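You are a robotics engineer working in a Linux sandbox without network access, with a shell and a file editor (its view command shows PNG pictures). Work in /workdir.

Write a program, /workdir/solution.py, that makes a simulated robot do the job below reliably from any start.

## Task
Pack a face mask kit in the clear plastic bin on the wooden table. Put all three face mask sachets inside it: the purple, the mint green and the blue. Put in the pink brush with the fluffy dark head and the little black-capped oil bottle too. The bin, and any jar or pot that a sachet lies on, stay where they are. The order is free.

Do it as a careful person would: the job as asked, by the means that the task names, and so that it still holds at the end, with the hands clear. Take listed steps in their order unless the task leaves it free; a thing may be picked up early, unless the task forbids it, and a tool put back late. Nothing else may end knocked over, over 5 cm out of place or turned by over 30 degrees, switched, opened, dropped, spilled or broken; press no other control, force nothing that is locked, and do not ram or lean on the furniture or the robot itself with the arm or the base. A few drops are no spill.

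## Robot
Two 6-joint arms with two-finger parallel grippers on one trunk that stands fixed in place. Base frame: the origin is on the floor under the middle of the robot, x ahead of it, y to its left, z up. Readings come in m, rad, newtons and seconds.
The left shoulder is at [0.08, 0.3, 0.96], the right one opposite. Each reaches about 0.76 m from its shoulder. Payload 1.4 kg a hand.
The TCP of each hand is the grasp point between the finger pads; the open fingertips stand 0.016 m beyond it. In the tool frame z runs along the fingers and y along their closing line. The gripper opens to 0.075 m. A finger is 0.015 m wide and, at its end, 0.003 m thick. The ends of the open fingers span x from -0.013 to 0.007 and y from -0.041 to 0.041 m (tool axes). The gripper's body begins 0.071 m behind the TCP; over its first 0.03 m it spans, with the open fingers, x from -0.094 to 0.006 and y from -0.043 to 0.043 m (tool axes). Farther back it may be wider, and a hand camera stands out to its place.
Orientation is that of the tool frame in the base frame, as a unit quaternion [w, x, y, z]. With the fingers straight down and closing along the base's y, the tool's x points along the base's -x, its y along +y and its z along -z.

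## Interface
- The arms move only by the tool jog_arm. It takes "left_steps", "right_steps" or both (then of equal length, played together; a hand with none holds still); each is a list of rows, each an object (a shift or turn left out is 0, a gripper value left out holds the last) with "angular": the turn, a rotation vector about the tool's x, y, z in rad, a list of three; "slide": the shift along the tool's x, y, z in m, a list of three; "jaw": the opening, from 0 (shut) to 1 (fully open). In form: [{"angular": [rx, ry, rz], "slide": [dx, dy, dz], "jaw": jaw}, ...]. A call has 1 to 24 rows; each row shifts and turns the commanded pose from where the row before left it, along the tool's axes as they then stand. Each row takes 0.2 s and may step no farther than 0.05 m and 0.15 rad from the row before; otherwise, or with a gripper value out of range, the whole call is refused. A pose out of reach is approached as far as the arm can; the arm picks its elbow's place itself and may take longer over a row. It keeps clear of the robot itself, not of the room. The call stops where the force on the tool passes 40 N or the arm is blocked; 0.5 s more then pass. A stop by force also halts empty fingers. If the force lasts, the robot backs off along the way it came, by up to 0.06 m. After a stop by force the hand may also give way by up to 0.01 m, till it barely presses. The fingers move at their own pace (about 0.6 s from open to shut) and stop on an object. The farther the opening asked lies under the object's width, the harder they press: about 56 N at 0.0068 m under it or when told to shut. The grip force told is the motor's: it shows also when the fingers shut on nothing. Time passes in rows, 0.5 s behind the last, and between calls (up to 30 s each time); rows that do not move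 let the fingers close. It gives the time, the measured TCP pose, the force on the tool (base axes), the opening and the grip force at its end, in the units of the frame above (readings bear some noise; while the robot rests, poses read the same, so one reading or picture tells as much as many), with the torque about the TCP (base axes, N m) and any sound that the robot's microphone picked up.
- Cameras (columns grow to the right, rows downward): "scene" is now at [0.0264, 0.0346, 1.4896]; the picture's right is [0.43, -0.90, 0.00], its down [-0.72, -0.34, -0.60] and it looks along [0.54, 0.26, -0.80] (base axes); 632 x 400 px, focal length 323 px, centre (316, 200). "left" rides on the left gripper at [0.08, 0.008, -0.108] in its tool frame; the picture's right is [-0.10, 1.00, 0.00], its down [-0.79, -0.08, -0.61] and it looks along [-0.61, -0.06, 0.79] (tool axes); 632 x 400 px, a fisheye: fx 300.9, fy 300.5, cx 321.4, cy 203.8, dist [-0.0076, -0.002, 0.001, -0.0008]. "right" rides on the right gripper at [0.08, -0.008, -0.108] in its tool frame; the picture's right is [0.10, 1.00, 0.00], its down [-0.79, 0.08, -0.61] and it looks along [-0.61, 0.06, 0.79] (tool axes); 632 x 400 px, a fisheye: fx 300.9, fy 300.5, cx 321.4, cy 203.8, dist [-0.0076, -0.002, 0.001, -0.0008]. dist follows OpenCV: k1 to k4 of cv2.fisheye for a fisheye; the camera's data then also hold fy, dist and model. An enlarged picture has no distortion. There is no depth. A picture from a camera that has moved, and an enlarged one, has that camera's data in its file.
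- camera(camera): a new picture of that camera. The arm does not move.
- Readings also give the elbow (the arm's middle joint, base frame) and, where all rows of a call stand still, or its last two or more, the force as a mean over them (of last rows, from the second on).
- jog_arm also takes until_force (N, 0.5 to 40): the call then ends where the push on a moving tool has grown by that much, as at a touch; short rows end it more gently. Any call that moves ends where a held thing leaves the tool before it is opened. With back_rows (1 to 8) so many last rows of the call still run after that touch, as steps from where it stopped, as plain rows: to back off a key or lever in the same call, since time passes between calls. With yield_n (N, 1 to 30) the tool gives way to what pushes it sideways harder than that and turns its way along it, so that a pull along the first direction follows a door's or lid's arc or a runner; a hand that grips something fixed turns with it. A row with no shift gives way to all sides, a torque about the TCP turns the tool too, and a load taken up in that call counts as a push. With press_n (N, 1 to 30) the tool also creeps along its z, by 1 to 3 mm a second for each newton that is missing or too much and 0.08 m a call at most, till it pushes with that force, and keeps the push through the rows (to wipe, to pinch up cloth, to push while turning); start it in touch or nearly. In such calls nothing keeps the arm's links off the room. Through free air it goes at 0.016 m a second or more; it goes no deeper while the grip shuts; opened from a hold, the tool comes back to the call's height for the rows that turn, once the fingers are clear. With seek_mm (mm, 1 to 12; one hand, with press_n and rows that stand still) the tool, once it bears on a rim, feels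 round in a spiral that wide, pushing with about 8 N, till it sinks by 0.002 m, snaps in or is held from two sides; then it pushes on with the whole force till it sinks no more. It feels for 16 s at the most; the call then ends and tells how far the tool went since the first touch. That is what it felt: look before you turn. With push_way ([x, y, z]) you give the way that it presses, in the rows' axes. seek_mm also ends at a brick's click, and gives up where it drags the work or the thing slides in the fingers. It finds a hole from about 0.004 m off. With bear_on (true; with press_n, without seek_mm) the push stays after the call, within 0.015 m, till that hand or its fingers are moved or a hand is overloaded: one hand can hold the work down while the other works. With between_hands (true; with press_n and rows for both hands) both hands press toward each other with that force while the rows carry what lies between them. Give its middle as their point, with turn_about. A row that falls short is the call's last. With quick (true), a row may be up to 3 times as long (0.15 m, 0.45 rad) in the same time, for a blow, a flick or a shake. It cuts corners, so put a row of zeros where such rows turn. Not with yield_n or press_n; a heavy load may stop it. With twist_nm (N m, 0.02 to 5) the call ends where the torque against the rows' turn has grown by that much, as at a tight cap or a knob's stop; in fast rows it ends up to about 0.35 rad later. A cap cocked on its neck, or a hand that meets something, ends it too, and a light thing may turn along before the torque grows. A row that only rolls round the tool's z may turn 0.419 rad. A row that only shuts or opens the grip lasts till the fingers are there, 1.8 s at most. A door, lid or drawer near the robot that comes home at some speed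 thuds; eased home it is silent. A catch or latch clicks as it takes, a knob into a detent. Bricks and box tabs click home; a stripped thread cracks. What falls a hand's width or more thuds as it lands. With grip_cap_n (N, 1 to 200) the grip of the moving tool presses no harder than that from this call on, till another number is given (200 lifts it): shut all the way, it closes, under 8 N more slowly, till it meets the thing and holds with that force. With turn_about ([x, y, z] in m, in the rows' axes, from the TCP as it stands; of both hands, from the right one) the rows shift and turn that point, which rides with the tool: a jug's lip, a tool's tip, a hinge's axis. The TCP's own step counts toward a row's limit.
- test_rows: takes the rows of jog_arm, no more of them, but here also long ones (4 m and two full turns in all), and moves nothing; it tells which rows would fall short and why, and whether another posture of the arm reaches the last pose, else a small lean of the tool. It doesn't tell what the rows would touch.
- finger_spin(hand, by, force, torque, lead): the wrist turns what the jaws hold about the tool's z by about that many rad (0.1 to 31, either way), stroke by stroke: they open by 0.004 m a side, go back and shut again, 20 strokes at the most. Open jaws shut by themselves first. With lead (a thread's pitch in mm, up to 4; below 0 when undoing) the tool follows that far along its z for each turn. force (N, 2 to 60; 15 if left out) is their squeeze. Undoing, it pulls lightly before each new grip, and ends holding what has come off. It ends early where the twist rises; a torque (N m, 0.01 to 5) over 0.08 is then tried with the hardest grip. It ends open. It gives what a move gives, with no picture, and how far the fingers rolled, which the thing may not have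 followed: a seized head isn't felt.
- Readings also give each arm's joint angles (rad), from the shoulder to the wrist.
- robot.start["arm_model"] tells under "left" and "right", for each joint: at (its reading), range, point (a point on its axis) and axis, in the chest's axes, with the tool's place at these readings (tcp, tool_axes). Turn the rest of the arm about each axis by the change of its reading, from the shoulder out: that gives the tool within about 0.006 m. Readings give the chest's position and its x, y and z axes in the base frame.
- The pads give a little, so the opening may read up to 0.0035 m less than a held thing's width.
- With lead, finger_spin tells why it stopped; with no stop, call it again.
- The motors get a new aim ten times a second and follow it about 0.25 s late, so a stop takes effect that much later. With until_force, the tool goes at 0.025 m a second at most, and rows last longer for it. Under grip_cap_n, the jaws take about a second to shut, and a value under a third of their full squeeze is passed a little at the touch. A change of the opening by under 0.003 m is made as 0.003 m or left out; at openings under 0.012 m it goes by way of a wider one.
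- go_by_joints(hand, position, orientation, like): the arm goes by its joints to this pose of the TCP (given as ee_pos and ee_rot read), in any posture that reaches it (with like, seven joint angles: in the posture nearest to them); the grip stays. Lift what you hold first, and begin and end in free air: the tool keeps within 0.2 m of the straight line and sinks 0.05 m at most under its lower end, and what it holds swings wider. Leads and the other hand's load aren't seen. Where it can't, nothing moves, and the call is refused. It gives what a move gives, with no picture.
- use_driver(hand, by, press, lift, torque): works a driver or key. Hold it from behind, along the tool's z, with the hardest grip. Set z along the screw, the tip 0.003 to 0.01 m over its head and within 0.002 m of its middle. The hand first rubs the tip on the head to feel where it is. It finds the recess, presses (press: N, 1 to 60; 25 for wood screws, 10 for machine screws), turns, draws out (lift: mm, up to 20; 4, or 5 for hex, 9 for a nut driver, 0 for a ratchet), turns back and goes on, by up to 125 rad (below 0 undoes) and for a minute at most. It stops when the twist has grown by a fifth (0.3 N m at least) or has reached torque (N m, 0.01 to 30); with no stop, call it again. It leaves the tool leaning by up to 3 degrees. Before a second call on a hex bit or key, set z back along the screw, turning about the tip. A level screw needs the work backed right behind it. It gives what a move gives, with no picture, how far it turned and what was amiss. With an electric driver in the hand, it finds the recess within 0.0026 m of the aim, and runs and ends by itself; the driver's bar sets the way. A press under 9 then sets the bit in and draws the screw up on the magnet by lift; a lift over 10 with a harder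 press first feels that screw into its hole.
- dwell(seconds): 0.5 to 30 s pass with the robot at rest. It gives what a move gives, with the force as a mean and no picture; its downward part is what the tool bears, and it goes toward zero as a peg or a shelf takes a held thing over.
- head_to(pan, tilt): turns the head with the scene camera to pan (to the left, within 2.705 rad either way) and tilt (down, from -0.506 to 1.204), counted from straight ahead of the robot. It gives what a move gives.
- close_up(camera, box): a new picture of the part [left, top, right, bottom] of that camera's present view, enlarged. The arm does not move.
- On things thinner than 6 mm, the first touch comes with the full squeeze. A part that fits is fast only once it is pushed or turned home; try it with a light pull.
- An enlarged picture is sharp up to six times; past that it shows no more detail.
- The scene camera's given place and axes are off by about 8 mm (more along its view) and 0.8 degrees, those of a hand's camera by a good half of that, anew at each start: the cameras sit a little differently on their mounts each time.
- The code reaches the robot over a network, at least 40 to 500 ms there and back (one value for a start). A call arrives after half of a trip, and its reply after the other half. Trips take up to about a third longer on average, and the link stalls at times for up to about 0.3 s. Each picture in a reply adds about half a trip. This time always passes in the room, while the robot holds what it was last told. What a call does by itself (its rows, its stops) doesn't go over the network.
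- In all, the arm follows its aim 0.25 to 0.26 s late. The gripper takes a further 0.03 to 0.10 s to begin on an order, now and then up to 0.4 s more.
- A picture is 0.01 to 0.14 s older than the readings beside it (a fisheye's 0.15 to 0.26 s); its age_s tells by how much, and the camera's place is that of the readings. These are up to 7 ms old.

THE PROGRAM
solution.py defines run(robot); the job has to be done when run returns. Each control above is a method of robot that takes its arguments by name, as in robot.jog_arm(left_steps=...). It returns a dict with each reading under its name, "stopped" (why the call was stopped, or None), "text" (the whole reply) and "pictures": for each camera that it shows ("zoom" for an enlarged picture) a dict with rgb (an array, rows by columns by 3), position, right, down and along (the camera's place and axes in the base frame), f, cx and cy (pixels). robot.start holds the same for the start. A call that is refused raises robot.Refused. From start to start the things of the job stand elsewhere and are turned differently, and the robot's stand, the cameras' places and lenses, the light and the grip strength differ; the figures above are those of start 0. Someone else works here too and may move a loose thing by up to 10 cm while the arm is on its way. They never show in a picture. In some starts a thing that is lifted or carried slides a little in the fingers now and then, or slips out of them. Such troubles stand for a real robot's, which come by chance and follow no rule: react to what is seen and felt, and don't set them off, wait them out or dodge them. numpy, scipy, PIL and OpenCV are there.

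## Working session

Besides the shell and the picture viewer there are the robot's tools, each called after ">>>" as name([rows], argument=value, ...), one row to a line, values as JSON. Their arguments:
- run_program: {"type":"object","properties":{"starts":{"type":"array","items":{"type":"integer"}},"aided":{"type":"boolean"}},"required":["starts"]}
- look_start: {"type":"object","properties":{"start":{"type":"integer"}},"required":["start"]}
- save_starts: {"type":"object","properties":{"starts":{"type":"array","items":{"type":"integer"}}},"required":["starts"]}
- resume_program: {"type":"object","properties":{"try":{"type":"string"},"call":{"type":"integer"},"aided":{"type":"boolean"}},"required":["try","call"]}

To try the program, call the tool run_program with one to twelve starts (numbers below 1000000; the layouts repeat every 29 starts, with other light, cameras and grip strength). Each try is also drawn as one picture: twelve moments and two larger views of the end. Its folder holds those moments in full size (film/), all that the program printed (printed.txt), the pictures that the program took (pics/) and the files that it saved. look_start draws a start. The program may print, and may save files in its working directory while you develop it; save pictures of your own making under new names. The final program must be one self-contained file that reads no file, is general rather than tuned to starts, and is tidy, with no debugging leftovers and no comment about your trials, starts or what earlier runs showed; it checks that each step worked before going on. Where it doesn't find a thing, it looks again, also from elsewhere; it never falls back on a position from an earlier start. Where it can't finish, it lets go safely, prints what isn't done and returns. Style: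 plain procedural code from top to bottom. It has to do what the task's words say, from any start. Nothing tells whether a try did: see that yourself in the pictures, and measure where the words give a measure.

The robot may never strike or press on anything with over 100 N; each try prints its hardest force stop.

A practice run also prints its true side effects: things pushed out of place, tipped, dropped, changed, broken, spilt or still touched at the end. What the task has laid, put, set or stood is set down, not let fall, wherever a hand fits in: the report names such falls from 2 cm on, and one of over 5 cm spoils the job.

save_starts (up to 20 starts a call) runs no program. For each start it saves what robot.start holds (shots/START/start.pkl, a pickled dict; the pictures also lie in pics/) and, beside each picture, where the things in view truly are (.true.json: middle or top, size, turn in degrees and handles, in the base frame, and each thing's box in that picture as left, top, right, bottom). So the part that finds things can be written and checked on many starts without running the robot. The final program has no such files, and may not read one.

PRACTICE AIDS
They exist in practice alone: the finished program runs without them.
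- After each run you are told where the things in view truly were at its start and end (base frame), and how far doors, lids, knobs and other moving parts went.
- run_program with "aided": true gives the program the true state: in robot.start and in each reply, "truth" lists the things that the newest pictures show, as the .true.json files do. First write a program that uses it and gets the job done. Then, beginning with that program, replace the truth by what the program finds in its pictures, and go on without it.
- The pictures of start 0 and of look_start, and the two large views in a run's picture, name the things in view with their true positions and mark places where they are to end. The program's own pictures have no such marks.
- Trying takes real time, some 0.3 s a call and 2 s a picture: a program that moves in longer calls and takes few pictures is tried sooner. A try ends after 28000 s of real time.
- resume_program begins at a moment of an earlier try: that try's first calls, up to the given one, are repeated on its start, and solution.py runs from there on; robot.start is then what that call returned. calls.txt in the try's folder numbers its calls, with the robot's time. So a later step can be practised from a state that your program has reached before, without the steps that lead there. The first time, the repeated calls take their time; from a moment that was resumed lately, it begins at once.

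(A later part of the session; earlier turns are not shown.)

```bash
cd /workdir && cp dev/solution_v42.py solution.py && wc -l solution.py src/*.py && cat build.sh el.sh && cat dev/e_lay.py
```

```text
  1587 solution.py
    47 src/10_head.py
   205 src/20_geom.py
   119 src/30_move.py
   449 src/40_see.py
   146 src/45_solids_see.py
   116 src/50_plan.py
   129 src/60_solids.py
   147 src/65_survey.py
   229 src/70_job.py
  3174 total
#!/bin/bash
cd /workdir; cat src/*.py > solution.py
[ "$1" = final ] || cat dev/wrap.py >> solution.py
python3 -m py_compile solution.py && wc -l solution.py
#!/bin/bash
cd /workdir; sed "s/@ERR@/$2/; s/@VAR@/$1/" dev/${3:-e_lay}.py > dev/e_tmp.py; ./exp.sh 045_start9473 dev/e_tmp.py

ERR=@ERR@; VAR='@VAR@'
def rep(label,b):
    r=S["robot"].camera(camera="scene"); p=tool('right')[0]
    f=lambda P:np.round(np.stack([*local(np.array(P),*b),np.array(P)[...,2]-0.803],-1)*1e3).astype(int).tolist()
    ts=sorted([t for t in r['truth'] if 'sachet' in t['name']],key=lambda t:-t['centre'][2])
    print(label,'tcp',f(p),'mid',f(ts[0]['centre']),sorted(f(ts[0]['corners']),key=lambda c:c[2]),[f(t['centre']) for t in ts[1:]] if label=='end' else '')
def run(robot):
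    hand='right'
    restore(robot,{'bin':np.array([0.5758,-0.0511,2.8192]),'bottle':(np.array([0.483,-0.065,0.845]),UP)})
    S['packed']={'blue','mint','bottle'}
    way=(np.pi,1,0.75,0.9599,1.152,0.044); grip=(0.2631,-1,0.0003)
    b=S['things']['bin']+[0,0,np.pi]; left=heading(b[2]+np.pi/2); ahead=heading(b[2])
    tcp,axes=lay_path(*way,grip)
    if VAR=='old' and not ERR: print(tool(hand)[0]-tcp[0]); rep('over',b)
    tcp=tcp+ERR*left
    if ERR: straight(hand,tcp[0],axes[0])
    straight(hand, tcp[1], axes[1], 0.06)
    if VAR=='old':
        straight(hand, tcp[2], axes[2], 0.06)
    if VAR.startswith('wig'):
        hover=tcp[2]+0.02*UP; a=float(VAR[3:])/1000
        straight(hand, hover, axes[2], 0.06); rep('hover',b)
        if a:
            straight(hand, hover+a*left, axes[2], 0.06); straight(hand, hover-a*left, axes[2], 0.06)
        straight(hand, tcp[2], axes[2], 0.06)
    rep('touch',b)
    straight(hand, tcp[3:6], axes[3:6], 0.06)
    settle(hand, tcp[5], axes[5], 0.004)
    set_gap(hand, RELEASE_GAP)
    straight(hand, *draw_out_path(hand, tcp[5], axes[5], way[0]), 0.06); rep('end',b)
```

```bash
cd /workdir && cat src/10_head.py src/20_geom.py src/30_move.py
```

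```text
"""Pack three face mask sachets, a brush and an oil bottle into the clear bin.

The head camera and both arms are first calibrated on the sachets, whose size is known.
Each sachet is pinched by an overhanging end and draped into the bin. The bottle goes
into a corner after the first one, as its weight would crumple a stack of them, and the
brush is laid on top.
"""
import itertools

import cv2
import numpy as np
from scipy.optimize import least_squares, minimize
from scipy.spatial.transform import Rotation

# The things of the job, in the order of packing, and their measures (m).
KIT = {"blue": "blue sachet", "bottle": "oil bottle", "mint": "mint green sachet",
       "purple": "purple sachet", "brush": "brush"}
TABLE = 0.8
SACHET_HALF = (0.079, 0.0575)
SACHET_THICK = 0.005
SACHET_HEIGHTS = (0.856, 0.898)          # lying on a jar, on the pot
SUPPORT_RADIUS = 0.037
BIN_RIM = (0.1012, 0.0718, 0.023)        # half length, half width, corner radius
BIN_FOOT = (0.0942, 0.0638, 0.016)
BIN_TOP = 0.875
BIN_FLOOR = 0.803
BOTTLE_RADIUS = 0.016
BOTTLE_HEIGHT = 0.083

# The arms (m, rad).
SIDE = {"left": 1.0, "right": -1.0}
LIMITS = np.array([[-2.583, 3.019], [-1.536, 2.059], [0.42, 3.054],
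                   [-1.536, 1.536], [0.035, 3.107], [-2.059, 2.059]])
UPPER_ARM, FOREARM, ELBOW_BEND, WRIST, TOOL_Z, TOOL_X = 0.2639, 0.2523, 0.2404, 0.074, 0.1663, 0.0439
PARK = {"left": np.array([-1.3, -0.3, 2.0, 0.6, 1.57, 0.0]),
        "right": np.array([-0.5, -0.3, 2.0, 0.6, 1.57, 0.0])}
FULL_GAP = 0.075
UP = np.array([0.0, 0.0, 1.0])

# What is known of the robot and the table while the job runs.
S = {}


class Failed(Exception):
    """A step did not work."""


# ---------------------------------------------------------------- geometry

def rot(vector):
    return Rotation.from_rotvec(vector).as_matrix()


def rotvec(matrix):
    return Rotation.from_matrix(matrix).as_rotvec()


def heading(yaw):
    return np.stack([np.cos(yaw), np.sin(yaw), 0.0 * np.asarray(yaw)], -1)


def frame(yaw, pitch=0.0):
    """Axes (ahead, left, up) of a direction that dips by pitch."""
    ahead = heading(yaw) * np.cos(pitch) - UP * np.sin(pitch)
    left = heading(yaw + np.pi / 2)
    return np.column_stack([ahead, left, heading(yaw) * np.sin(pitch) + UP * np.cos(pitch)])


def placed(points, x, y, yaw, z):
    """Points of a flat shape, laid at a place on a level plane."""
    c, s = np.cos(yaw), np.sin(yaw)
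    u, v = points[..., 0], points[..., 1]
    return np.stack([x + c * u - s * v, y + s * u + c * v, z + 0.0 * u], -1)


def local(points, x, y, yaw):
    c, s = np.cos(yaw), np.sin(yaw)
    u, v = points[..., 0] - x, points[..., 1] - y
    return c * u + s * v, c * v - s * u


def outline(half_x, half_y, corner, step=0.005):
    """Points on the straight sides of a rounded rectangle, and their outward normals."""
    points, normals = [], []
    for k, (c, s) in enumerate([(1, 0), (0, 1), (-1, 0), (0, -1)]):
        out, along = (half_y, half_x - corner) if k % 2 else (half_x, half_y - corner)
        t = np.linspace(-along, along, int(2 * along / step) + 1)
        points.append(np.column_stack([out * c - t * s, out * s + t * c]))
        normals.append(np.tile([float(c), float(s)], (len(t), 1)))
    return np.vstack(points), np.vstack(normals)


def rect_distance(u, v, half_x, half_y, corner):
    a, b = np.abs(u) - half_x + corner, np.abs(v) - half_y + corner
    return np.hypot(np.maximum(a, 0), np.maximum(b, 0)) + np.minimum(np.maximum(a, b), 0) - corner


def prism_distance(side, height):
    return np.hypot(np.maximum(side, 0), np.maximum(height, 0)) + np.minimum(np.maximum(side, height), 0)


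def segment_distance(points, a, b):
    t = np.clip(((points - a) * (b - a)).sum(-1) / ((b - a) ** 2).sum(-1), 0, 1)
    return np.linalg.norm(points - a - t[..., None] * (b - a), axis=-1)


# ---------------------------------------------------------------- kinematics

def shoulder(hand):
    return np.array([0.06, 0.3 * SIDE[hand], 0.96])


def chain(hand, q):
    """TCP, tool axes, elbow, wrist and the wrist's yaw axis at joint angles q."""
    side, q = SIDE[hand], np.asarray(q, float)
    out, across = heading(-side * q[..., 0]), heading(np.pi / 2 - side * q[..., 0])

    def link(angle):
        return np.sin(angle)[..., None] * out + np.cos(angle)[..., None] * UP

    elbow = shoulder(hand) + 0.02 * out + UPPER_ARM * link(q[..., 1])
    wrist = elbow + FOREARM * link(q[..., 1] + q[..., 2] - ELBOW_BEND)
    dip = q[..., 1] + q[..., 2] + q[..., 3]
    yaw, roll = (side * (q[..., 4] - np.pi / 2))[..., None], (-side * q[..., 5])[..., None]
    axis = link(dip + np.pi / 2)
    z = np.cos(yaw) * link(dip) + np.sin(yaw) * across
    x = np.cos(roll) * axis + np.sin(roll) * np.cross(z, axis)
    tcp = wrist + WRIST * link(dip) + TOOL_Z * z + TOOL_X * x
    return tcp, np.stack([x, np.cross(z, x), z], -1), elbow, wrist, axis


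def true_pose(hand, q):
    """Where the tool really is when the joints read q."""
    fix = S["arm_fix"][hand]
    tcp, axes = chain(hand, q + fix[:6])[:2]
    return tcp + fix[6:9], axes


def solve(hand, tcp, axes):
    """Joint readings that put the tool really at a pose, and their least distance from a limit."""
    side, fix = SIDE[hand], S["arm_fix"][hand]
    x, z = axes[..., 0], axes[..., 2]
    w = tcp - fix[6:9] - TOOL_Z * z - TOOL_X * x - shoulder(hand)
    turn = np.arctan2(w[..., 1], w[..., 0])
    out, across = heading(turn), heading(turn + np.pi / 2)
    dip = np.arctan2((z * out).sum(-1), z[..., 2])
    r = np.hypot(w[..., 0], w[..., 1]) - 0.02 - WRIST * np.sin(dip)
    h = w[..., 2] - WRIST * np.cos(dip)
    stretch = (r * r + h * h - UPPER_ARM ** 2 - FOREARM ** 2) / (2 * UPPER_ARM * FOREARM)
    bend = np.arccos(np.clip(stretch, -1, 1))
    lift = np.arctan2(r, h) - np.arctan2(FOREARM * np.sin(bend), UPPER_ARM + FOREARM * np.cos(bend))
    pitch = (dip - lift - bend - ELBOW_BEND + np.pi) % (2 * np.pi) - np.pi
    axis = np.cos(dip)[..., None] * out - np.sin(dip)[..., None] * UP
    roll = np.arctan2((np.cross(axis, x) * z).sum(-1), (axis * x).sum(-1))
    yaw = np.arcsin(np.clip((z * across).sum(-1), -1, 1))
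    q = np.stack([-side * turn, lift, bend + ELBOW_BEND, pitch, np.pi / 2 + side * yaw, -side * roll], -1) - fix[:6]
    margin = np.minimum(q - LIMITS[:, 0], LIMITS[:, 1] - q).min(-1)
    return q, np.minimum(margin, np.where(np.abs(stretch) > 1, -1.0, 9.0))


# ---------------------------------------------------------------- clearance

def hand_spheres(gap):
    """The gripper as spheres (x, y, z, radius) in the tool frame."""
    depth = [-0.068, -0.056, -0.047, -0.037, -0.017, 0.0, 0.014]
    width = [-0.098, -0.098, -0.07, -0.054, -0.033, -0.018, -0.008]
    thick = [0.028, 0.028, 0.024, 0.019, 0.008, 0.005, 0.003]
    spheres = []
    for z in np.linspace(-0.066, 0.014, 11):
        far = np.interp(z, depth, width)
        for x, s in itertools.product(np.linspace(far, 0.007, int((0.007 - far) / 0.02) + 2), (1, -1)):
            spheres.append([x, s * (gap / 2 + np.interp(z, depth, thick)), z, 0.0])
    for x, y in itertools.product(np.linspace(-0.088, -0.007, 6), (-0.036, 0.0, 0.036)):
        spheres.append([x, y, -0.084, 0.014])
    spheres += [[-0.045, 0, z, 0.032] for z in (-0.11, -0.13, -0.15, -0.17)]
    spheres += [[x, 0, -0.13, 0.009] for x in (0.0, 0.02, 0.04, 0.06)]
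    return np.array(spheres + [[-0.09, 0, -0.108, 0.016], [0.08, 0, -0.122, 0.023]])


def stack_top():
    return BIN_FLOOR + 0.0036 * sum(name in TINTS for name in S["packed"])


def obstacle_distance(points, skip=(), floor=TABLE):
    """Distance of points from the table and the things on it."""
    z = points[..., 2]
    distance = z - floor
    for name, thing in S["things"].items():
        if name in skip:
            continue
        if name == "bin":
            u, v = local(points, *thing)
            taper = 0.1 * np.clip(BIN_TOP - z, 0, None)
            d = prism_distance(np.abs(rect_distance(u, v, *BIN_RIM) + taper) - 0.002, z - BIN_TOP)
        elif name == "brush" or name == "bottle":
            d = np.min([segment_distance(points, a, b) - r for a, b, r in capsules(name, thing)], 0)
        elif name.endswith("support"):
            side = np.hypot(points[..., 0] - thing[0], points[..., 1] - thing[1]) - SUPPORT_RADIUS
            d = prism_distance(side, z - thing[2])
        else:
            side = rect_distance(*local(points, *thing[:3]), *SACHET_HALF, 0.003)
            d = prism_distance(side, np.abs(z - thing[3]) - 0.003)
        distance = np.minimum(distance, d)
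    return distance


def capsules(name, thing):
    """The brush or the bottle, given by its middle and its axis, as capsules."""
    middle, axis = thing
    if name == "brush":
        return [(middle - 0.08 * axis, middle + 0.04 * axis, 0.008),
                (middle + 0.05 * axis, middle + 0.072 * axis, 0.017)]
    return [(middle - 0.028 * axis, middle + 0.028 * axis, BOTTLE_RADIUS)]


def clearance(hand, q, gap, skip=(), tips_free=False):
    """Least distance of the arm from the things, the table and itself, for each row of q."""
    fix = S["arm_fix"][hand]
    tcp, axes, elbow, wrist, axis = chain(hand, q + fix[:6])
    spheres = hand_spheres(gap)
    points = tcp[..., None, :] + np.einsum("...ij,kj->...ki", axes, spheres[:, :3])
    if tips_free:
        points[..., spheres[:, 2] > -0.005, 2] += 0.014
    knuckle = tcp - TOOL_Z * axes[..., 2] - TOOL_X * axes[..., 0]
    links = np.stack([knuckle - 0.04 * axis, (knuckle + wrist) / 2, wrist, (2 * wrist + elbow) / 3], -2)
    radii = np.r_[spheres[:, 3], 0.038, 0.04, 0.048, 0.042]
    room = (obstacle_distance(np.concatenate([points, links], -2) + fix[6:9], skip) - radii).min(-1)
    foot = shoulder(hand)
    own = np.minimum(segment_distance(points[..., -12:, :], foot, elbow[..., None, :]) - 0.05,
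                     segment_distance(points[..., -12:, :], foot, foot - 0.12 * UP) - 0.07)
    return np.minimum(room, (own - spheres[-12:, 3]).min(-1))


def rate(hand, tcp, axes, gap, skip=(), tips_free=False):
    """For candidate paths (one a row): their least clearance and least joint margin."""
    q, margin = solve(hand, tcp, axes)
    margin = margin.min(1)
    margin[np.abs(np.diff(q, axis=1)).max((1, 2), initial=0) > 1.2] = -1
    room = np.full(len(q), -1.0)
    good = np.flatnonzero(margin > 0.02)
    for part in np.array_split(good, len(good) // 100 + 1):
        if len(part):
            room[part] = clearance(hand, q[part], gap, skip, tips_free).min(1)
    return room, margin


def tightness(room, margin):
    """The cost of a small clearance or joint margin."""
    cost = 3 * np.clip(1 - room / 0.014, 0, None) ** 2 + 1.5 * np.clip(1 - margin / 0.2, 0, None) ** 2
    return np.where((room > 0.002) & (margin > 0.02), cost, np.inf)


# ---------------------------------------------------------------- moving

def joints(hand):
    return np.delete(S["reading"][hand + "_joint angles"], 2)


def tool(hand):
    return true_pose(hand, joints(hand))


def gap_of(hand):
    return S["reading"][hand + "_finger_gap"]


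def jog(hand, rows, **options):
    """Play rows on one arm; raises Failed where the robot stops them."""
    for i in range(0, len(rows), 24):
        try:
            S["reading"] = S["robot"].jog_arm(**{hand + "_steps": rows[i:i + 24]}, **options)
        except S["robot"].Refused as refusal:
            raise Failed(f"a move was refused: {refusal}")
        if S["reading"]["stopped"]:
            raise Failed(S["reading"]["stopped"])


def set_gap(hand, gap):
    jog(hand, [{"jaw": float(np.clip(gap / FULL_GAP, 0, 1))}])


def follow(hand, q, speed, **options):
    """Move along a dense list of joint readings, easing in and out."""
    tcp, axes = chain(hand, q)[:2]
    shift = np.linalg.norm(np.diff(tcp, axis=0), axis=1)
    turn = np.linalg.norm(rotvec(axes[:-1].transpose(0, 2, 1) @ axes[1:]), axis=1)
    length = np.r_[0, np.cumsum(np.maximum(shift / (0.2 * speed), turn / 0.125) + 1e-9)]
    pace = np.ones(int(np.ceil(length[-1])))
    if len(pace) > 3:
        pace = np.r_[0.3, 0.7, pace[2:], 0.7, 0.3]
    stops = np.r_[0, np.cumsum(pace)] * length[-1] / pace.sum()
    tcp, axes = chain(hand, np.column_stack([np.interp(stops, length, joint) for joint in q.T]))[:2]
    jog(hand, [{"slide": (a.T @ (p1 - p0)).tolist(), "angular": rotvec(a.T @ b).tolist()}
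               for p0, p1, a, b in zip(tcp, tcp[1:], axes, axes[1:])], **options)


def straight(hand, tcps, axes, speed=0.1, **options):
    """Move the tool on straight lines through true poses."""
    poses = [tool(hand)] + list(zip(np.reshape(tcps, (-1, 3)), np.reshape(axes, (-1, 3, 3))))
    t = np.linspace(0, 1, 21)[1:, None]
    path = [joints(hand)[None]]
    for (p0, a), (p1, b) in zip(poses, poses[1:]):
        path.append(solve(hand, p0 + t * (p1 - p0), a @ rot(t * rotvec(a.T @ b)))[0])
    path = np.clip(np.vstack(path), LIMITS[:, 0] - 0.02, LIMITS[:, 1] + 0.02)
    if np.abs(np.diff(path, axis=0)).max() > 0.4:
        raise Failed("no straight way there")
    follow(hand, path, speed, **options)


def settle(hand, tcp, axes, within=0.002):
    """Take out what the soft joints have left between the tool and its aim."""
    for _ in range(3):
        at, turned = tool(hand)
        if np.linalg.norm(at - tcp) < within and np.linalg.norm(rotvec(turned.T @ axes)) < 0.02:
            break
        straight(hand, tcp, axes)


def creep_down(hand, tcp):
    """Sink to a pose in ever shorter steps; end early where the load stands on something."""
    for _ in range(20):
        at, turned = tool(hand)
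        left = at[2] - tcp[2]
        if left < 0.0007:
            break
        step = np.clip(0.4 * left, 0.0015, 0.008)
        aside = np.clip(0.5 * (tcp - at), -step / 2, step / 2) * [1, 1, 0]
        jog(hand, [{"slide": ((aside - step * UP) @ turned).tolist()}])
        if tool(hand)[0][2] > at[2] - 0.4 * step and S["reading"][hand + "_contact_force"][2] > 5:
            break


def load_points(tcp, axes, load):
    """Points of a carried thing in the room; a sachet's free part droops."""
    if load["name"] not in TINTS:
        return tcp[:, None] + np.einsum("nij,kj->nki", axes, load["points"])
    skew, sign, offset = load["grip"]
    held = axes @ pinch_axes(skew, sign).T
    along, across, face = held[..., 0], held[..., 1], held[..., 2]
    droop = DROOP * np.arctan2(-face[:, 2], -along[:, 2])
    angle = droop[:, None, None] * (1 - (1 - (np.arange(8) + 0.5) / 8) ** 3)[:, None]
    line = np.cumsum(np.cos(angle) * along[:, None] + np.sin(angle) * face[:, None], 1) * FREE_LENGTH / 8
    return np.concatenate([tcp[:, None] + line + (v - offset) * across[:, None]
                           for v in np.linspace(-SACHET_HALF[1], SACHET_HALF[1], 5)], 1)


def swing(hand, goal, load=None, room=0.03):
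    """Go to joint readings on an arc that is high enough to clear everything."""
    start = joints(hand)
    t = np.linspace(0, 1, 41)[:, None]
    gap = gap_of(hand)
    best = (-np.inf, None)
    for rise in np.arange(0, 0.9, 0.06):
        bump = rise * np.minimum(1, 2 * np.sin(np.pi * t)) * np.array([0, 1, 0, 0, 0, 0])
        path = start + (goal - start) * t - bump
        free = clearance(hand, path, gap)
        if load:
            free = np.minimum(free, obstacle_distance(load_points(*true_pose(hand, path), load)).min(1))
        wanted = np.minimum(np.minimum(free[0] + 0.15 * t[:, 0], free[-1] + 0.15 * (1 - t[:, 0])), room)
        best = max(best, ((free - wanted).min() - 0.002 * rise, path), key=lambda option: option[0])
        if best[0] > -0.004:
            break
    follow(hand, best[1], 0.13 if load else 0.22)


def park(hand):
    """Fold the arm to its side, out of the head camera's way."""
    if np.abs(joints(hand) - PARK[hand]).max() > 0.1:
        swing(hand, PARK[hand])
```

```bash
cd /workdir && cat src/40_see.py
```

```text
# ---------------------------------------------------------------- cameras

# Colours as (log red/green, log blue/green).
TINTS = {"blue": np.array([-0.165, 0.23]), "mint": np.array([-0.18, 0.0]), "purple": np.array([0.125, 0.215])}
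GREY = np.array([-0.06, 0.01])
WOOD = np.array([0.053, -0.285])
PINK = np.array([0.34, 0.18])
SACHET_EDGE, SACHET_NORMAL = outline(*SACHET_HALF, 0.012)


def project(cam, points):
    d = points - cam["position"]
    x, y, z = d @ cam["right"], d @ cam["down"], d @ cam["along"]
    if "dist" in cam:
        r = np.hypot(x, y) + 1e-9
        angle = np.arctan2(r, z)
        scale = angle * np.polyval(np.r_[cam["dist"][::-1], 1], angle ** 2) / r
    else:
        scale = 1 / np.maximum(z, 1e-3)
    return np.stack([cam["cx"] + cam["f"] * x * scale, cam["cy"] + cam.get("fy", cam["f"]) * y * scale], -1)


def rays(cam, pixels):
    x = (pixels[..., 0] - cam["cx"]) / cam["f"]
    y = (pixels[..., 1] - cam["cy"]) / cam.get("fy", cam["f"])
    z = np.ones_like(x)
    if "dist" in cam:
        angle = r = np.hypot(x, y) + 1e-9
        for _ in range(4):
            angle = r / np.polyval(np.r_[cam["dist"][::-1], 1], angle ** 2)
        x, y, z = x * np.sin(angle) / r, y * np.sin(angle) / r, np.cos(angle)
    d = np.stack([x, y, z], -1) @ np.array([cam["right"], cam["down"], cam["along"]])
    return d / np.linalg.norm(d, axis=-1, keepdims=True)


def on_plane(cam, pixels, z):
    d = rays(cam, np.asarray(pixels, float))
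    return cam["position"] + d * ((z - cam["position"][2]) / np.minimum(d[..., 2], -1e-3))[..., None]


def read_at(image, pixels):
    flat = pixels.reshape(-1 if pixels.ndim > 2 else 1, pixels.shape[-2], 2).astype(np.float32)
    return cv2.remap(image, flat[..., 0], flat[..., 1], cv2.INTER_LINEAR).reshape(pixels.shape[:-1] + image.shape[2:])


def shifted(cam, shift, turn, about):
    return dict(cam, position=about + shift + turn @ (cam["position"] - about),
                **{axis: turn @ cam[axis] for axis in ("right", "down", "along")})


def remounted(cam, fix):
    """The camera moved by a shift and a turn that are given in its own axes."""
    axes = np.column_stack([cam["right"], cam["down"], cam["along"]])
    return shifted(cam, axes @ fix[:3], rot(axes @ fix[3:]), cam["position"])


def arm_corrected(hand, cam, q, fix):
    """A hand camera where it really is: fix holds joint offsets, a shift and the mount's error."""
    (p0, p1), (a, b) = chain(hand, np.array([q, q + fix[:6]]))[:2]
    return shifted(remounted(cam, fix[9:]), p1 - p0 + fix[6:9], b @ a.T, p0)


def colour_cast(tints):
    """The shift of colours that best explains a wide picture's grey room and wooden table."""
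    edges = np.arange(-0.35, 0.351, 0.005), np.arange(-0.22, 0.221, 0.005)
    votes = sum(weight * np.sqrt(cv2.GaussianBlur(np.histogram2d(*(tints - colour).T, edges)[0], (0, 0), 6))
                for colour, weight in ((GREY, 1.0), (WOOD, 0.7)))
    return np.array([edge[i] + 0.0025 for edge, i in zip(edges, np.unravel_index(votes.argmax(), votes.shape))])


def developed(picture, camera):
    """A picture with its brightness and its colours, freed of the camera's cast."""
    cam = dict(picture)
    logs = np.log(cv2.GaussianBlur(cam["rgb"].astype(np.float32), (0, 0), 1.2) + 1)
    tint = logs[..., [0, 2]] - logs[..., 1:2]
    cam["light"] = np.exp(logs).mean(2)
    if camera not in S["cast"]:
        S["cast"][camera] = colour_cast(tint[cam["light"] > 30])
    cam["tint"] = (tint - S["cast"][camera]).astype(np.float32)
    cam["free"] = np.ones(cam["light"].shape, np.uint8)
    return cam


def aim_head(point):
    """Turn the head to a point, unless it looks there already, and keep its wide picture."""
    d = np.asarray(point) - [0.0, 0.0, 1.49]
    aim = float(np.arctan2(d[1], d[0])), float(np.clip(np.arctan2(-d[2], np.hypot(d[0], d[1])), 0.3, 1.15))
    if aim != S["head"]:
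        S["head"] = aim
        S["robot"].head_to(pan=aim[0], tilt=aim[1])
        S["view"] = developed(S["robot"].camera(camera="scene")["pictures"]["scene"], "scene")


def zoom(point, half, raw=False):
    """An enlarged head picture that reaches half (m) above and below a point."""
    for turned in (False, True):
        view = S["view"]
        height, width = view["light"].shape
        u, v = project(view, np.asarray(point))
        b = max(half * view["f"] / max((point - view["position"]) @ view["along"], 0.2), height / 12)
        a = b * width / height
        if turned or (0.8 * b < u < width - 0.8 * b and 0.8 * b < v < height - 0.8 * b):
            break
        aim_head(point)
    a, b = min(a, width / 2), min(b, height / 2)
    u, v = np.clip(u, a, width - a), np.clip(v, b, height - b)
    box = [int(u - a), int(v - b), int(u + a), int(v + b)]
    cam = developed(S["robot"].close_up(camera="scene", box=box)["pictures"]["zoom"], "scene")
    return cam if raw else remounted(cam, S["head_fix"])


def closer(cam, point, half, raw=False):
    """A closer look at a point of this picture; that of a hand camera is close enough as it is."""
    return cam if "dist" in cam else zoom(point, half, raw)


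def hand_picture(hand, raw=False):
    """A picture of the hand's camera at rest, with the gripper and the lens's rim masked."""
    S["reading"] = S["robot"].dwell(seconds=0.5)
    cam = developed(S["robot"].camera(camera=hand)["pictures"][hand], hand)
    tcp, axes = chain(hand, joints(hand))[:2]
    spheres = hand_spheres(gap_of(hand))
    for side in (1, -1):
        finger = spheres[(spheres[:, 3] == 0) & (side * spheres[:, 1] > 0), :3]
        inner = finger * [1, 0, 1] + [0, side * gap_of(hand) / 2, 0]
        pixels = project(cam, tcp + np.vstack([finger, inner]) @ axes.T)
        cv2.fillConvexPoly(cam["free"], cv2.convexHull(pixels.astype(np.int32)), 0)
    body = np.array(list(itertools.product((0.007, -0.1), (-0.05, 0.0, 0.05), (-0.068, -0.1))))
    cv2.fillConvexPoly(cam["free"], cv2.convexHull(project(cam, tcp + body @ axes.T).astype(np.int32)), 0)
    v, u = np.indices(cam["free"].shape)
    cam["free"][rays(cam, np.dstack([u, v])) @ cam["along"] < 0.5] = 0
    cam["free"] = cv2.erode(cam["free"], np.ones((25, 25), np.uint8))
    return cam if raw else arm_corrected(hand, cam, joints(hand), S["arm_fix"][hand])


def blobs(mask, least=20):
    """The pixel lists of a mask's connected parts, the largest first."""
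    count, labels, stats, _ = cv2.connectedComponentsWithStats(mask.astype(np.uint8))
    order = sorted(range(1, count), key=lambda i: -stats[i, cv2.CC_STAT_AREA])
    return [np.argwhere(labels == i)[:, ::-1] for i in order[:40] if stats[i, cv2.CC_STAT_AREA] >= least]


def opened(mask, size=3):
    return cv2.morphologyEx(mask.astype(np.uint8), cv2.MORPH_OPEN, np.ones((size, size), np.uint8))


def in_reach(point):
    return 0.2 < point[0] < 0.95 and min(np.linalg.norm((point - shoulder(hand))[:2]) for hand in SIDE) < 0.85


# ---------------------------------------------------------------- seeing sachets

def colour_map(cam, name):
    """From 0 to 1: how much more a pixel looks like this sachet than like anything else."""
    others = [tint for key, tint in TINTS.items() if key != name] + [GREY, WOOD, (GREY + WOOD) / 2, PINK]
    own = np.linalg.norm(cam["tint"] - TINTS[name], axis=2)
    other = np.min([np.linalg.norm(cam["tint"] - tint, axis=2) for tint in others], 0)
    value = np.clip(0.5 + (other - own) / 0.08, 0, 1) * np.clip((0.25 - own) / 0.05, 0, 1)
    return (value * (cam["light"] > 20)).astype(np.float32)


def sachet_edges(cam, inside, sachet, reach):
    """Look for the sachet's edge across its expected outline: indices, pixels found, normals."""
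    expected = project(cam, placed(SACHET_EDGE, *sachet))
    along = project(cam, placed(SACHET_EDGE + 0.002 * SACHET_NORMAL[:, ::-1] * [1, -1], *sachet)) - expected
    along /= np.linalg.norm(along, axis=1, keepdims=True) + 1e-9
    normal = along[:, ::-1] * [1, -1]
    outward = project(cam, placed(SACHET_EDGE + 0.002 * SACHET_NORMAL, *sachet)) - expected
    normal *= np.sign((normal * outward).sum(1))[:, None]
    steps = np.arange(-reach - 4, reach + 4.1, 0.5)
    across = expected[:, None] + steps[:, None] * normal[:, None]
    colour, within = [np.mean([read_at(image, across + k * along[:, None]) for k in range(-2, 3)], 0)
                      for image in (cam["rgb"].astype(np.float32), inside)]
    slope = np.linalg.norm(cv2.filter2D(colour, -1, np.float32([[-1, -2, -3, -3, -2, 0, 2, 3, 3, 2, 1]])), axis=2)
    leaving = within[:, 1:-15] - within[:, 15:-1]
    rows = np.arange(len(expected))
    j = (slope[:, 8:-8] * np.clip(leaving, 0, 1)).argmax(1)
    good = leaving[rows, j] > 0.35
    j += 8
    for _ in range(3):
        j += np.argmax([slope[rows, j - 1], slope[rows, j], slope[rows, j + 1]], 0) - 1
    a, b, c = slope[rows, j - 1], slope[rows, j], slope[rows, j + 1]
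    offset = steps[j] + 0.5 * np.clip(0.5 * (a - c) / np.minimum(a - 2 * b + c, -1e-6), -1, 1)
    found = expected + offset[:, None] * normal
    good &= read_at(cv2.erode(cam["free"], np.ones((9, 9), np.uint8), borderValue=0), found) > 0
    return np.flatnonzero(good), found[good], normal[good]


def edge_misfit(cam, sachet, edges):
    index, found, normal = edges
    return ((project(cam, placed(SACHET_EDGE[index], *sachet)) - found) * normal).sum(1)


def fit_sachet(cam, name, guess, height_play):
    """Fit the sachet's outline: (x, y, yaw, z), the share of the outline that fits, the edges."""
    inside = colour_map(cam, name)
    pose, play = np.array(guess, float), np.array([0.05, 0.05, 0.5, height_play])
    for reach in (20, 8, 3, 2):
        edges = sachet_edges(cam, inside, pose, reach)
        fit = least_squares(lambda p: np.r_[edge_misfit(cam, p, edges), (p - guess) / play], pose,
                            loss="soft_l1" if reach > 8 else "cauchy", f_scale=max(reach / 4, 0.7),
                            x_scale=[0.01, 0.01, 0.1, min(height_play, 0.01)])
        pose = fit.x
    return pose, (np.abs(fit.fun[:-4]) < 1.5).sum() / len(SACHET_EDGE), edges


def shows_corner(cam, sachet, edges):
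    """Whether half of an end and half of a long side of the sachet show where this pose has them."""
    fitting = edges[0][np.abs(edge_misfit(cam, sachet, edges)) < 1.5]
    return (np.abs(SACHET_NORMAL[fitting]).sum(0) > np.abs(SACHET_NORMAL).sum(0) / 4).all()


def sachet_guesses(cam, name, z):
    """Rough poses of the patches in this sachet's colour, the likeliest first."""
    guesses = []
    mask = cv2.morphologyEx(opened(colour_map(cam, name) * cam["free"] > 0.5), cv2.MORPH_CLOSE, np.ones((5, 5)))
    for pixels in blobs(mask, 60):
        points = on_plane(cam, pixels, z)
        (x, y), (a, b), angle = cv2.minAreaRect(points[:, :2].astype(np.float32))
        misfit = abs(np.log((max(a, b) + 1e-6) / 0.158)) + abs(np.log((min(a, b) + 1e-6) / 0.115))
        if misfit < 1.2 and in_reach(np.array([x, y, z])):
            guesses.append((misfit, np.array([x, y, np.radians(angle + 90 * (b > a)), z])))
    return [pose for _, pose in sorted(guesses, key=lambda guess: guess[0])]


def find_sachet(name, cam, raw=False):
    """Find a sachet in a wide picture and measure it in an enlarged one: pose, picture, edges."""
    z = np.mean(SACHET_HEIGHTS)
    for rough in sachet_guesses(cam, name, z)[:3]:
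        close = closer(cam, rough[[0, 1, 3]], 0.11, raw)
        for guess in sachet_guesses(close, name, z)[:1]:
            pose, share, edges = fit_sachet(close, name, guess, 0.1)
            if share > 0.6 and TABLE - 0.04 < pose[3] < TABLE + 0.15:
                return pose, close, edges
    return None


# ---------------------------------------------------------------- calibration

def calibrate_head(sightings):
    """Fit the head camera's mount and the sachets' poses to the sachets' known size and heights."""
    start = np.array([seen[0][0] for seen in sightings.values()])
    spread = np.array([0.005, 0.005, 0.008, 0.01, 0.01, 0.01])

    def fit(poses, height_play):
        def misfit(x):
            now = x[6:].reshape(-1, 4)
            parts = [edge_misfit(remounted(cam, x[:6]), pose, edges)
                     for pose, seen in zip(now, sightings.values()) for _, cam, edges in seen]
            return np.concatenate(parts + [0.3 * x[:6] / spread, (now[:, 3] - poses[:, 3]) / height_play])
        return least_squares(misfit, np.r_[np.zeros(6), poses.ravel()], loss="soft_l1", f_scale=0.5, x_scale=0.01).x

    poses = fit(start, 1.0)[6:].reshape(-1, 4)
    levels = np.array(SACHET_HEIGHTS + (TABLE + SACHET_THICK / 2,))
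    common = min(np.arange(-0.03, 0.03, 0.001),
                 key=lambda dz: np.abs(poses[:, 3:] + dz - levels).min(1).sum() + 0.3 * abs(dz))
    poses[:, 3] = levels[np.abs(poses[:, 3:] + common - levels).argmin(1)]
    x = fit(poses, 1e-5)
    S["head_fix"] = x[:6]
    for name, pose in zip(sightings, x[6:].reshape(-1, 4)):
        S["things"][name] = pose
        if pose[3] > TABLE + 0.02:
            S["things"][name + " support"] = pose[[0, 1, 3]] - 0.003 * UP


def match_sachets(hand, raw):
    """Match the known sachets' outlines in a hand picture whose camera may be degrees off."""
    cam = arm_corrected(hand, raw, joints(hand), S["arm_fix"][hand])
    tcp = tool(hand)[0]
    sachets = {name: S["things"][name] for name in TINTS if name in S["things"]}
    maps = {name: colour_map(cam, name) * cam["free"] for name in sachets}

    def moved(x):
        return shifted(cam, x[:3], rot(x[3:]), tcp)

    def overlap(x):
        trial = moved(x)
        return sum(read_at(maps[name], project(trial, placed(SACHET_EDGE + d * SACHET_NORMAL, *pose))).sum() * sign
                   for name, pose in sachets.items() for d, sign in ((-0.006, 1), (-0.02, 1), (0.006, -1)))

    turns = np.arange(-0.15, 0.151, 0.015)
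    x = max((np.r_[0, 0, 0, a * cam["right"] + b * cam["down"]] for a in turns for b in turns), key=overlap)
    for reach in (12, 6, 3, 2):
        seen = [(pose, sachet_edges(moved(x), maps[name], pose, reach)) for name, pose in sachets.items()]
        seen = [(pose, edges) for pose, edges in seen if len(edges[0]) > 25]
        if not seen:
            break
        x = least_squares(lambda x: np.concatenate([edge_misfit(moved(x), *pair) for pair in seen]
                                                   + [x[:3] / 0.03, x[3:] / 0.15]),
                          x, loss="cauchy", f_scale=max(reach / 4, 0.7), x_scale=[0.01] * 3 + [0.05] * 3).x
    return seen


def fit_arm(hand):
    """Fit joint offsets, shift and camera mount to all of this arm's views; gives the median misfit."""
    spread = np.array([0.02, 0.03, 0.03, 0.08, 0.04, 0.05] + [0.02] * 3 + [0.003, 0.003, 0.005] + [0.006] * 3)

    def misfit(x):
        parts = [x]
        for raw, q, seen in S["views"][hand]:
            cam = arm_corrected(hand, raw, q, x * spread)
            parts += [edge_misfit(cam, *pair)[::3] for pair in seen]
        return np.concatenate(parts)

    x = least_squares(misfit, S["arm_fix"][hand] / spread, loss="soft_l1", f_scale=2.0, max_nfev=15).x
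    fit = least_squares(misfit, x, loss="cauchy", f_scale=1.5, max_nfev=15)
    S["arm_fix"][hand] = fit.x * spread
    return np.median(np.abs(fit.fun[len(spread):]))


def viewing_postures(hand, targets, count, rng):
    """Joint readings, as unlike each other as can be, from which the hand camera sees one of these points."""
    n = 4000
    axes = rot(rng.uniform(-1.3, 1.3, (n, 1)) * UP) @ rot(rng.uniform(1.85, np.pi, (n, 1)) * [0, 1, 0]) \
        @ rot(rng.uniform(-np.pi, np.pi, (n, 1)) * UP)
    look = np.einsum("nij,nj->ni", axes, np.column_stack([np.full(n, -0.28), rng.uniform(-0.4, 0.4, n), np.ones(n)]))
    look /= np.linalg.norm(look, axis=1, keepdims=True)
    tcp = targets[rng.integers(len(targets), size=n)] - look * rng.uniform(0.23, 0.3, (n, 1)) - axes @ [0.08, 0, -0.108]
    q, margin = solve(hand, tcp, axes)
    spheres = hand_spheres(FULL_GAP)
    lowest = (tcp[:, 2:] + axes[:, 2] @ spheres[:, :3].T - spheres[:, 3]).min(1)
    q = q[(margin > 0.12) & (look[:, 2] < -0.55) & (lowest > SACHET_HEIGHTS[1] + 0.04) & (tcp[:, 2] < 1.08)]
    chosen = []
    for _ in range(min(count, len(q))):
        apart = np.min([np.linalg.norm((q - other) * [1.5, 1.5, 1, 1, 1, 0.5], axis=1)
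                        for other in chosen or [q.mean(0)]], 0)
        chosen.append(q[apart.argmax()])
    return chosen


def swing_to_nearest(hand, postures):
    """Go to the nearest of these postures and strike it off the list."""
    swing(hand, postures.pop(np.argmin([np.abs(q - joints(hand)).max() for q in postures])), room=0.04)


def calibrate_arm(hand):
    """Look at the sachets from many postures until the arm's errors are known."""
    rng = np.random.default_rng(0)
    sachets = np.array([S["things"][name][[0, 1, 3]] for name in TINTS if name in S["things"]])
    for count in (8, 5, 5):
        postures = viewing_postures(hand, sachets, count, rng)
        while postures:
            swing_to_nearest(hand, postures)
            raw = hand_picture(hand, raw=True)
            seen = match_sachets(hand, raw)
            if seen:
                S["views"][hand].append((raw, joints(hand), seen))
        if len(S["views"][hand]) >= 6 and fit_arm(hand) < 1.2:
            return
    raise Failed(f"the {hand} arm could not be calibrated")


# ---------------------------------------------------------------- seeing the bin

def ridge_maps(cam):
    """Second derivatives of the picture, scaled so that the bin's thin dark lines stand out."""
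    red = cam["rgb"][..., 0].astype(np.float32)
    sigma = max(0.9, 0.0016 * cam["f"] / 0.8)
    smooth = cv2.GaussianBlur(red, (0, 0), sigma) / (cv2.GaussianBlur(red, (0, 0), 8 * sigma) + 5)
    return np.dstack([cv2.Sobel(smooth, -1, *order, ksize=3) * sigma ** 2 / 4 for order in ((2, 0), (1, 1), (0, 2))])


def plane_ridges(cam, maps, points):
    """At points of a level plane: quadratic forms that give the curvature across a line of any heading."""
    pixels = project(cam, points)
    (xu, xv), (yu, yv) = [np.moveaxis(project(cam, points + d) - pixels, -1, 0) for d in 0.002 * np.eye(3)[:2]]
    uu, uv, vv = np.moveaxis(read_at(maps, pixels), -1, 0)
    pairs = ((xu, xv, xu, xv), (xu, xv, yu, yv), (yu, yv, yu, yv))
    curve = [uu * av * bv - uv * (au * bv + av * bu) + vv * au * bu for au, av, bu, bv in pairs]
    return np.float32(curve), np.float32([au * bu + av * bv for au, av, bu, bv in pairs])


def line_strength(curve, metric, yaw):
    """From -1 to 1: how much of a dark line runs through each point in this heading."""
    mix = np.float32([np.cos(yaw) ** 2, np.sin(2 * yaw), np.sin(yaw) ** 2])
    bent, scale = [sum(part * weight for part, weight in zip(form, mix)) for form in (curve, metric)]
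    return np.tanh(bent / (0.03 * scale + 1e-9))


def bin_lines(cam, maps, pose):
    """The line strength on the rim's four sides, on its four corners and on the foot's four sides."""
    def strength(points, turn, z):
        return line_strength(*plane_ridges(cam, maps, placed(points, *pose, z)), pose[2] + turn)

    def sides(shape, z):
        points, normals = outline(*shape, 0.004)
        lines = strength(points, np.pi / 2 * normals[:, 0], z)
        return [lines[(normals == side).all(1)].mean() for side in ((1, 0), (0, 1), (-1, 0), (0, -1))]

    angles = (np.arange(4)[:, None] + np.linspace(0.1, 0.9, 7)) * np.pi / 2
    out = heading(angles)[..., :2]
    arcs = np.sign(out) * (np.array(BIN_RIM[:2]) - BIN_RIM[2]) + BIN_RIM[2] * out
    corners = strength(arcs, angles + np.pi / 2, BIN_TOP - 0.001).mean(1)
    return np.array([sides(BIN_RIM, BIN_TOP - 0.001), corners, sides(BIN_FOOT, TABLE + 0.0015)])


def bin_votes(levels, turned, yaw, step):
    """For each cell of a grid that is turned by yaw: how well a bin with its middle there meets dark lines."""
    score = 0
    for (half_x, half_y, corner), weight, forms in levels:
        for axis, (half, length) in enumerate(((half_y, half_x), (half_x, half_y))):
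            line = read_at(line_strength(*forms, yaw + axis * np.pi / 2), turned)
            size = 2 * int((length - corner) / step) + 1
            line = cv2.blur(cv2.dilate(line, np.ones((1, 2) if axis else (2, 1))), (1, size) if axis else (size, 1))
            a, b = [np.roll(line, sign * round(half / step), axis) for sign in (1, -1)]
            score = score + weight * (a + b + np.minimum(a, b))
    along, across = np.round((np.array(BIN_RIM[:2]) - 0.3 * BIN_RIM[2]) / step).astype(int)
    for slant in (1, -1):
        line = cv2.dilate(read_at(line_strength(*levels[0][2], yaw - slant * np.pi / 4), turned), np.ones((3, 3)))
        line = cv2.filter2D(line, -1, np.eye(5)[::-slant] / 5)
        score = score + sum(np.roll(line, (sign * slant * across, sign * along), (0, 1)) for sign in (1, -1))
    return score


def search_bin(cam, middle, radius, yaws):
    """The best fit of the bin's rim and foot round a place: its pose and the strength of its lines."""
    maps, step = ridge_maps(cam), 0.002
    cells = np.arange(-radius - 0.11, radius + 0.11, step)
    grid = np.dstack(np.meshgrid(cells, cells))
    levels = [(shape, weight, plane_ridges(cam, maps, placed(grid, middle[0], middle[1], 0, z)))
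              for shape, z, weight in ((BIN_RIM, BIN_TOP - 0.001, 1), (BIN_FOOT, TABLE + 0.0015, 0.3))]
    found = []
    for yaw in yaws:
        turned = (placed(grid, -cells[0], -cells[0], yaw, 0)[..., :2] / step).astype(np.float32)
        score = np.where(np.hypot(grid[..., 0], grid[..., 1]) > radius, -9, bin_votes(levels, turned, yaw, step))
        best = np.unravel_index(score.argmax(), score.shape)
        found.append((score[best], np.r_[placed(grid[best], middle[0], middle[1], yaw, 0)[:2], yaw]))
    simplex = np.vstack([np.zeros(3), np.diag([0.002, 0.002, 0.02])])
    fits = [minimize(lambda p: -bin_lines(cam, maps, p).sum(1) @ [1, 0.7, 0.3], pose, method="Nelder-Mead",
                     options={"initial_simplex": pose + simplex, "xatol": 2e-4, "fatol": 1e-3})
            for _, pose in sorted(found, key=lambda pair: -pair[0])[:3]]
    pose = min(fits, key=lambda fit: fit.fun).x
    return pose, bin_lines(cam, maps, pose)


def find_bin(cam):
    """Find the bin in a wide picture and measure it in an enlarged one."""
    middle = on_plane(cam, np.array(cam["light"].shape[::-1]) / 2, BIN_TOP)
    rough = search_bin(cam, middle, 0.36, np.radians(np.arange(0, 180, 3)))[0]
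    return measure_bin(rough)


def measure_bin(rough):
    """The bin's pose and the enlarged picture that shows it, if it is near this rough pose."""
    close = zoom(np.r_[rough[:2], TABLE + 0.04], 0.15)
    pose, lines = search_bin(close, rough, 0.03, rough[2] + np.radians(np.arange(-12, 13, 2)))
    return (pose, close) if np.sort(lines[:2].ravel())[2:].mean() > 0.7 else None
```

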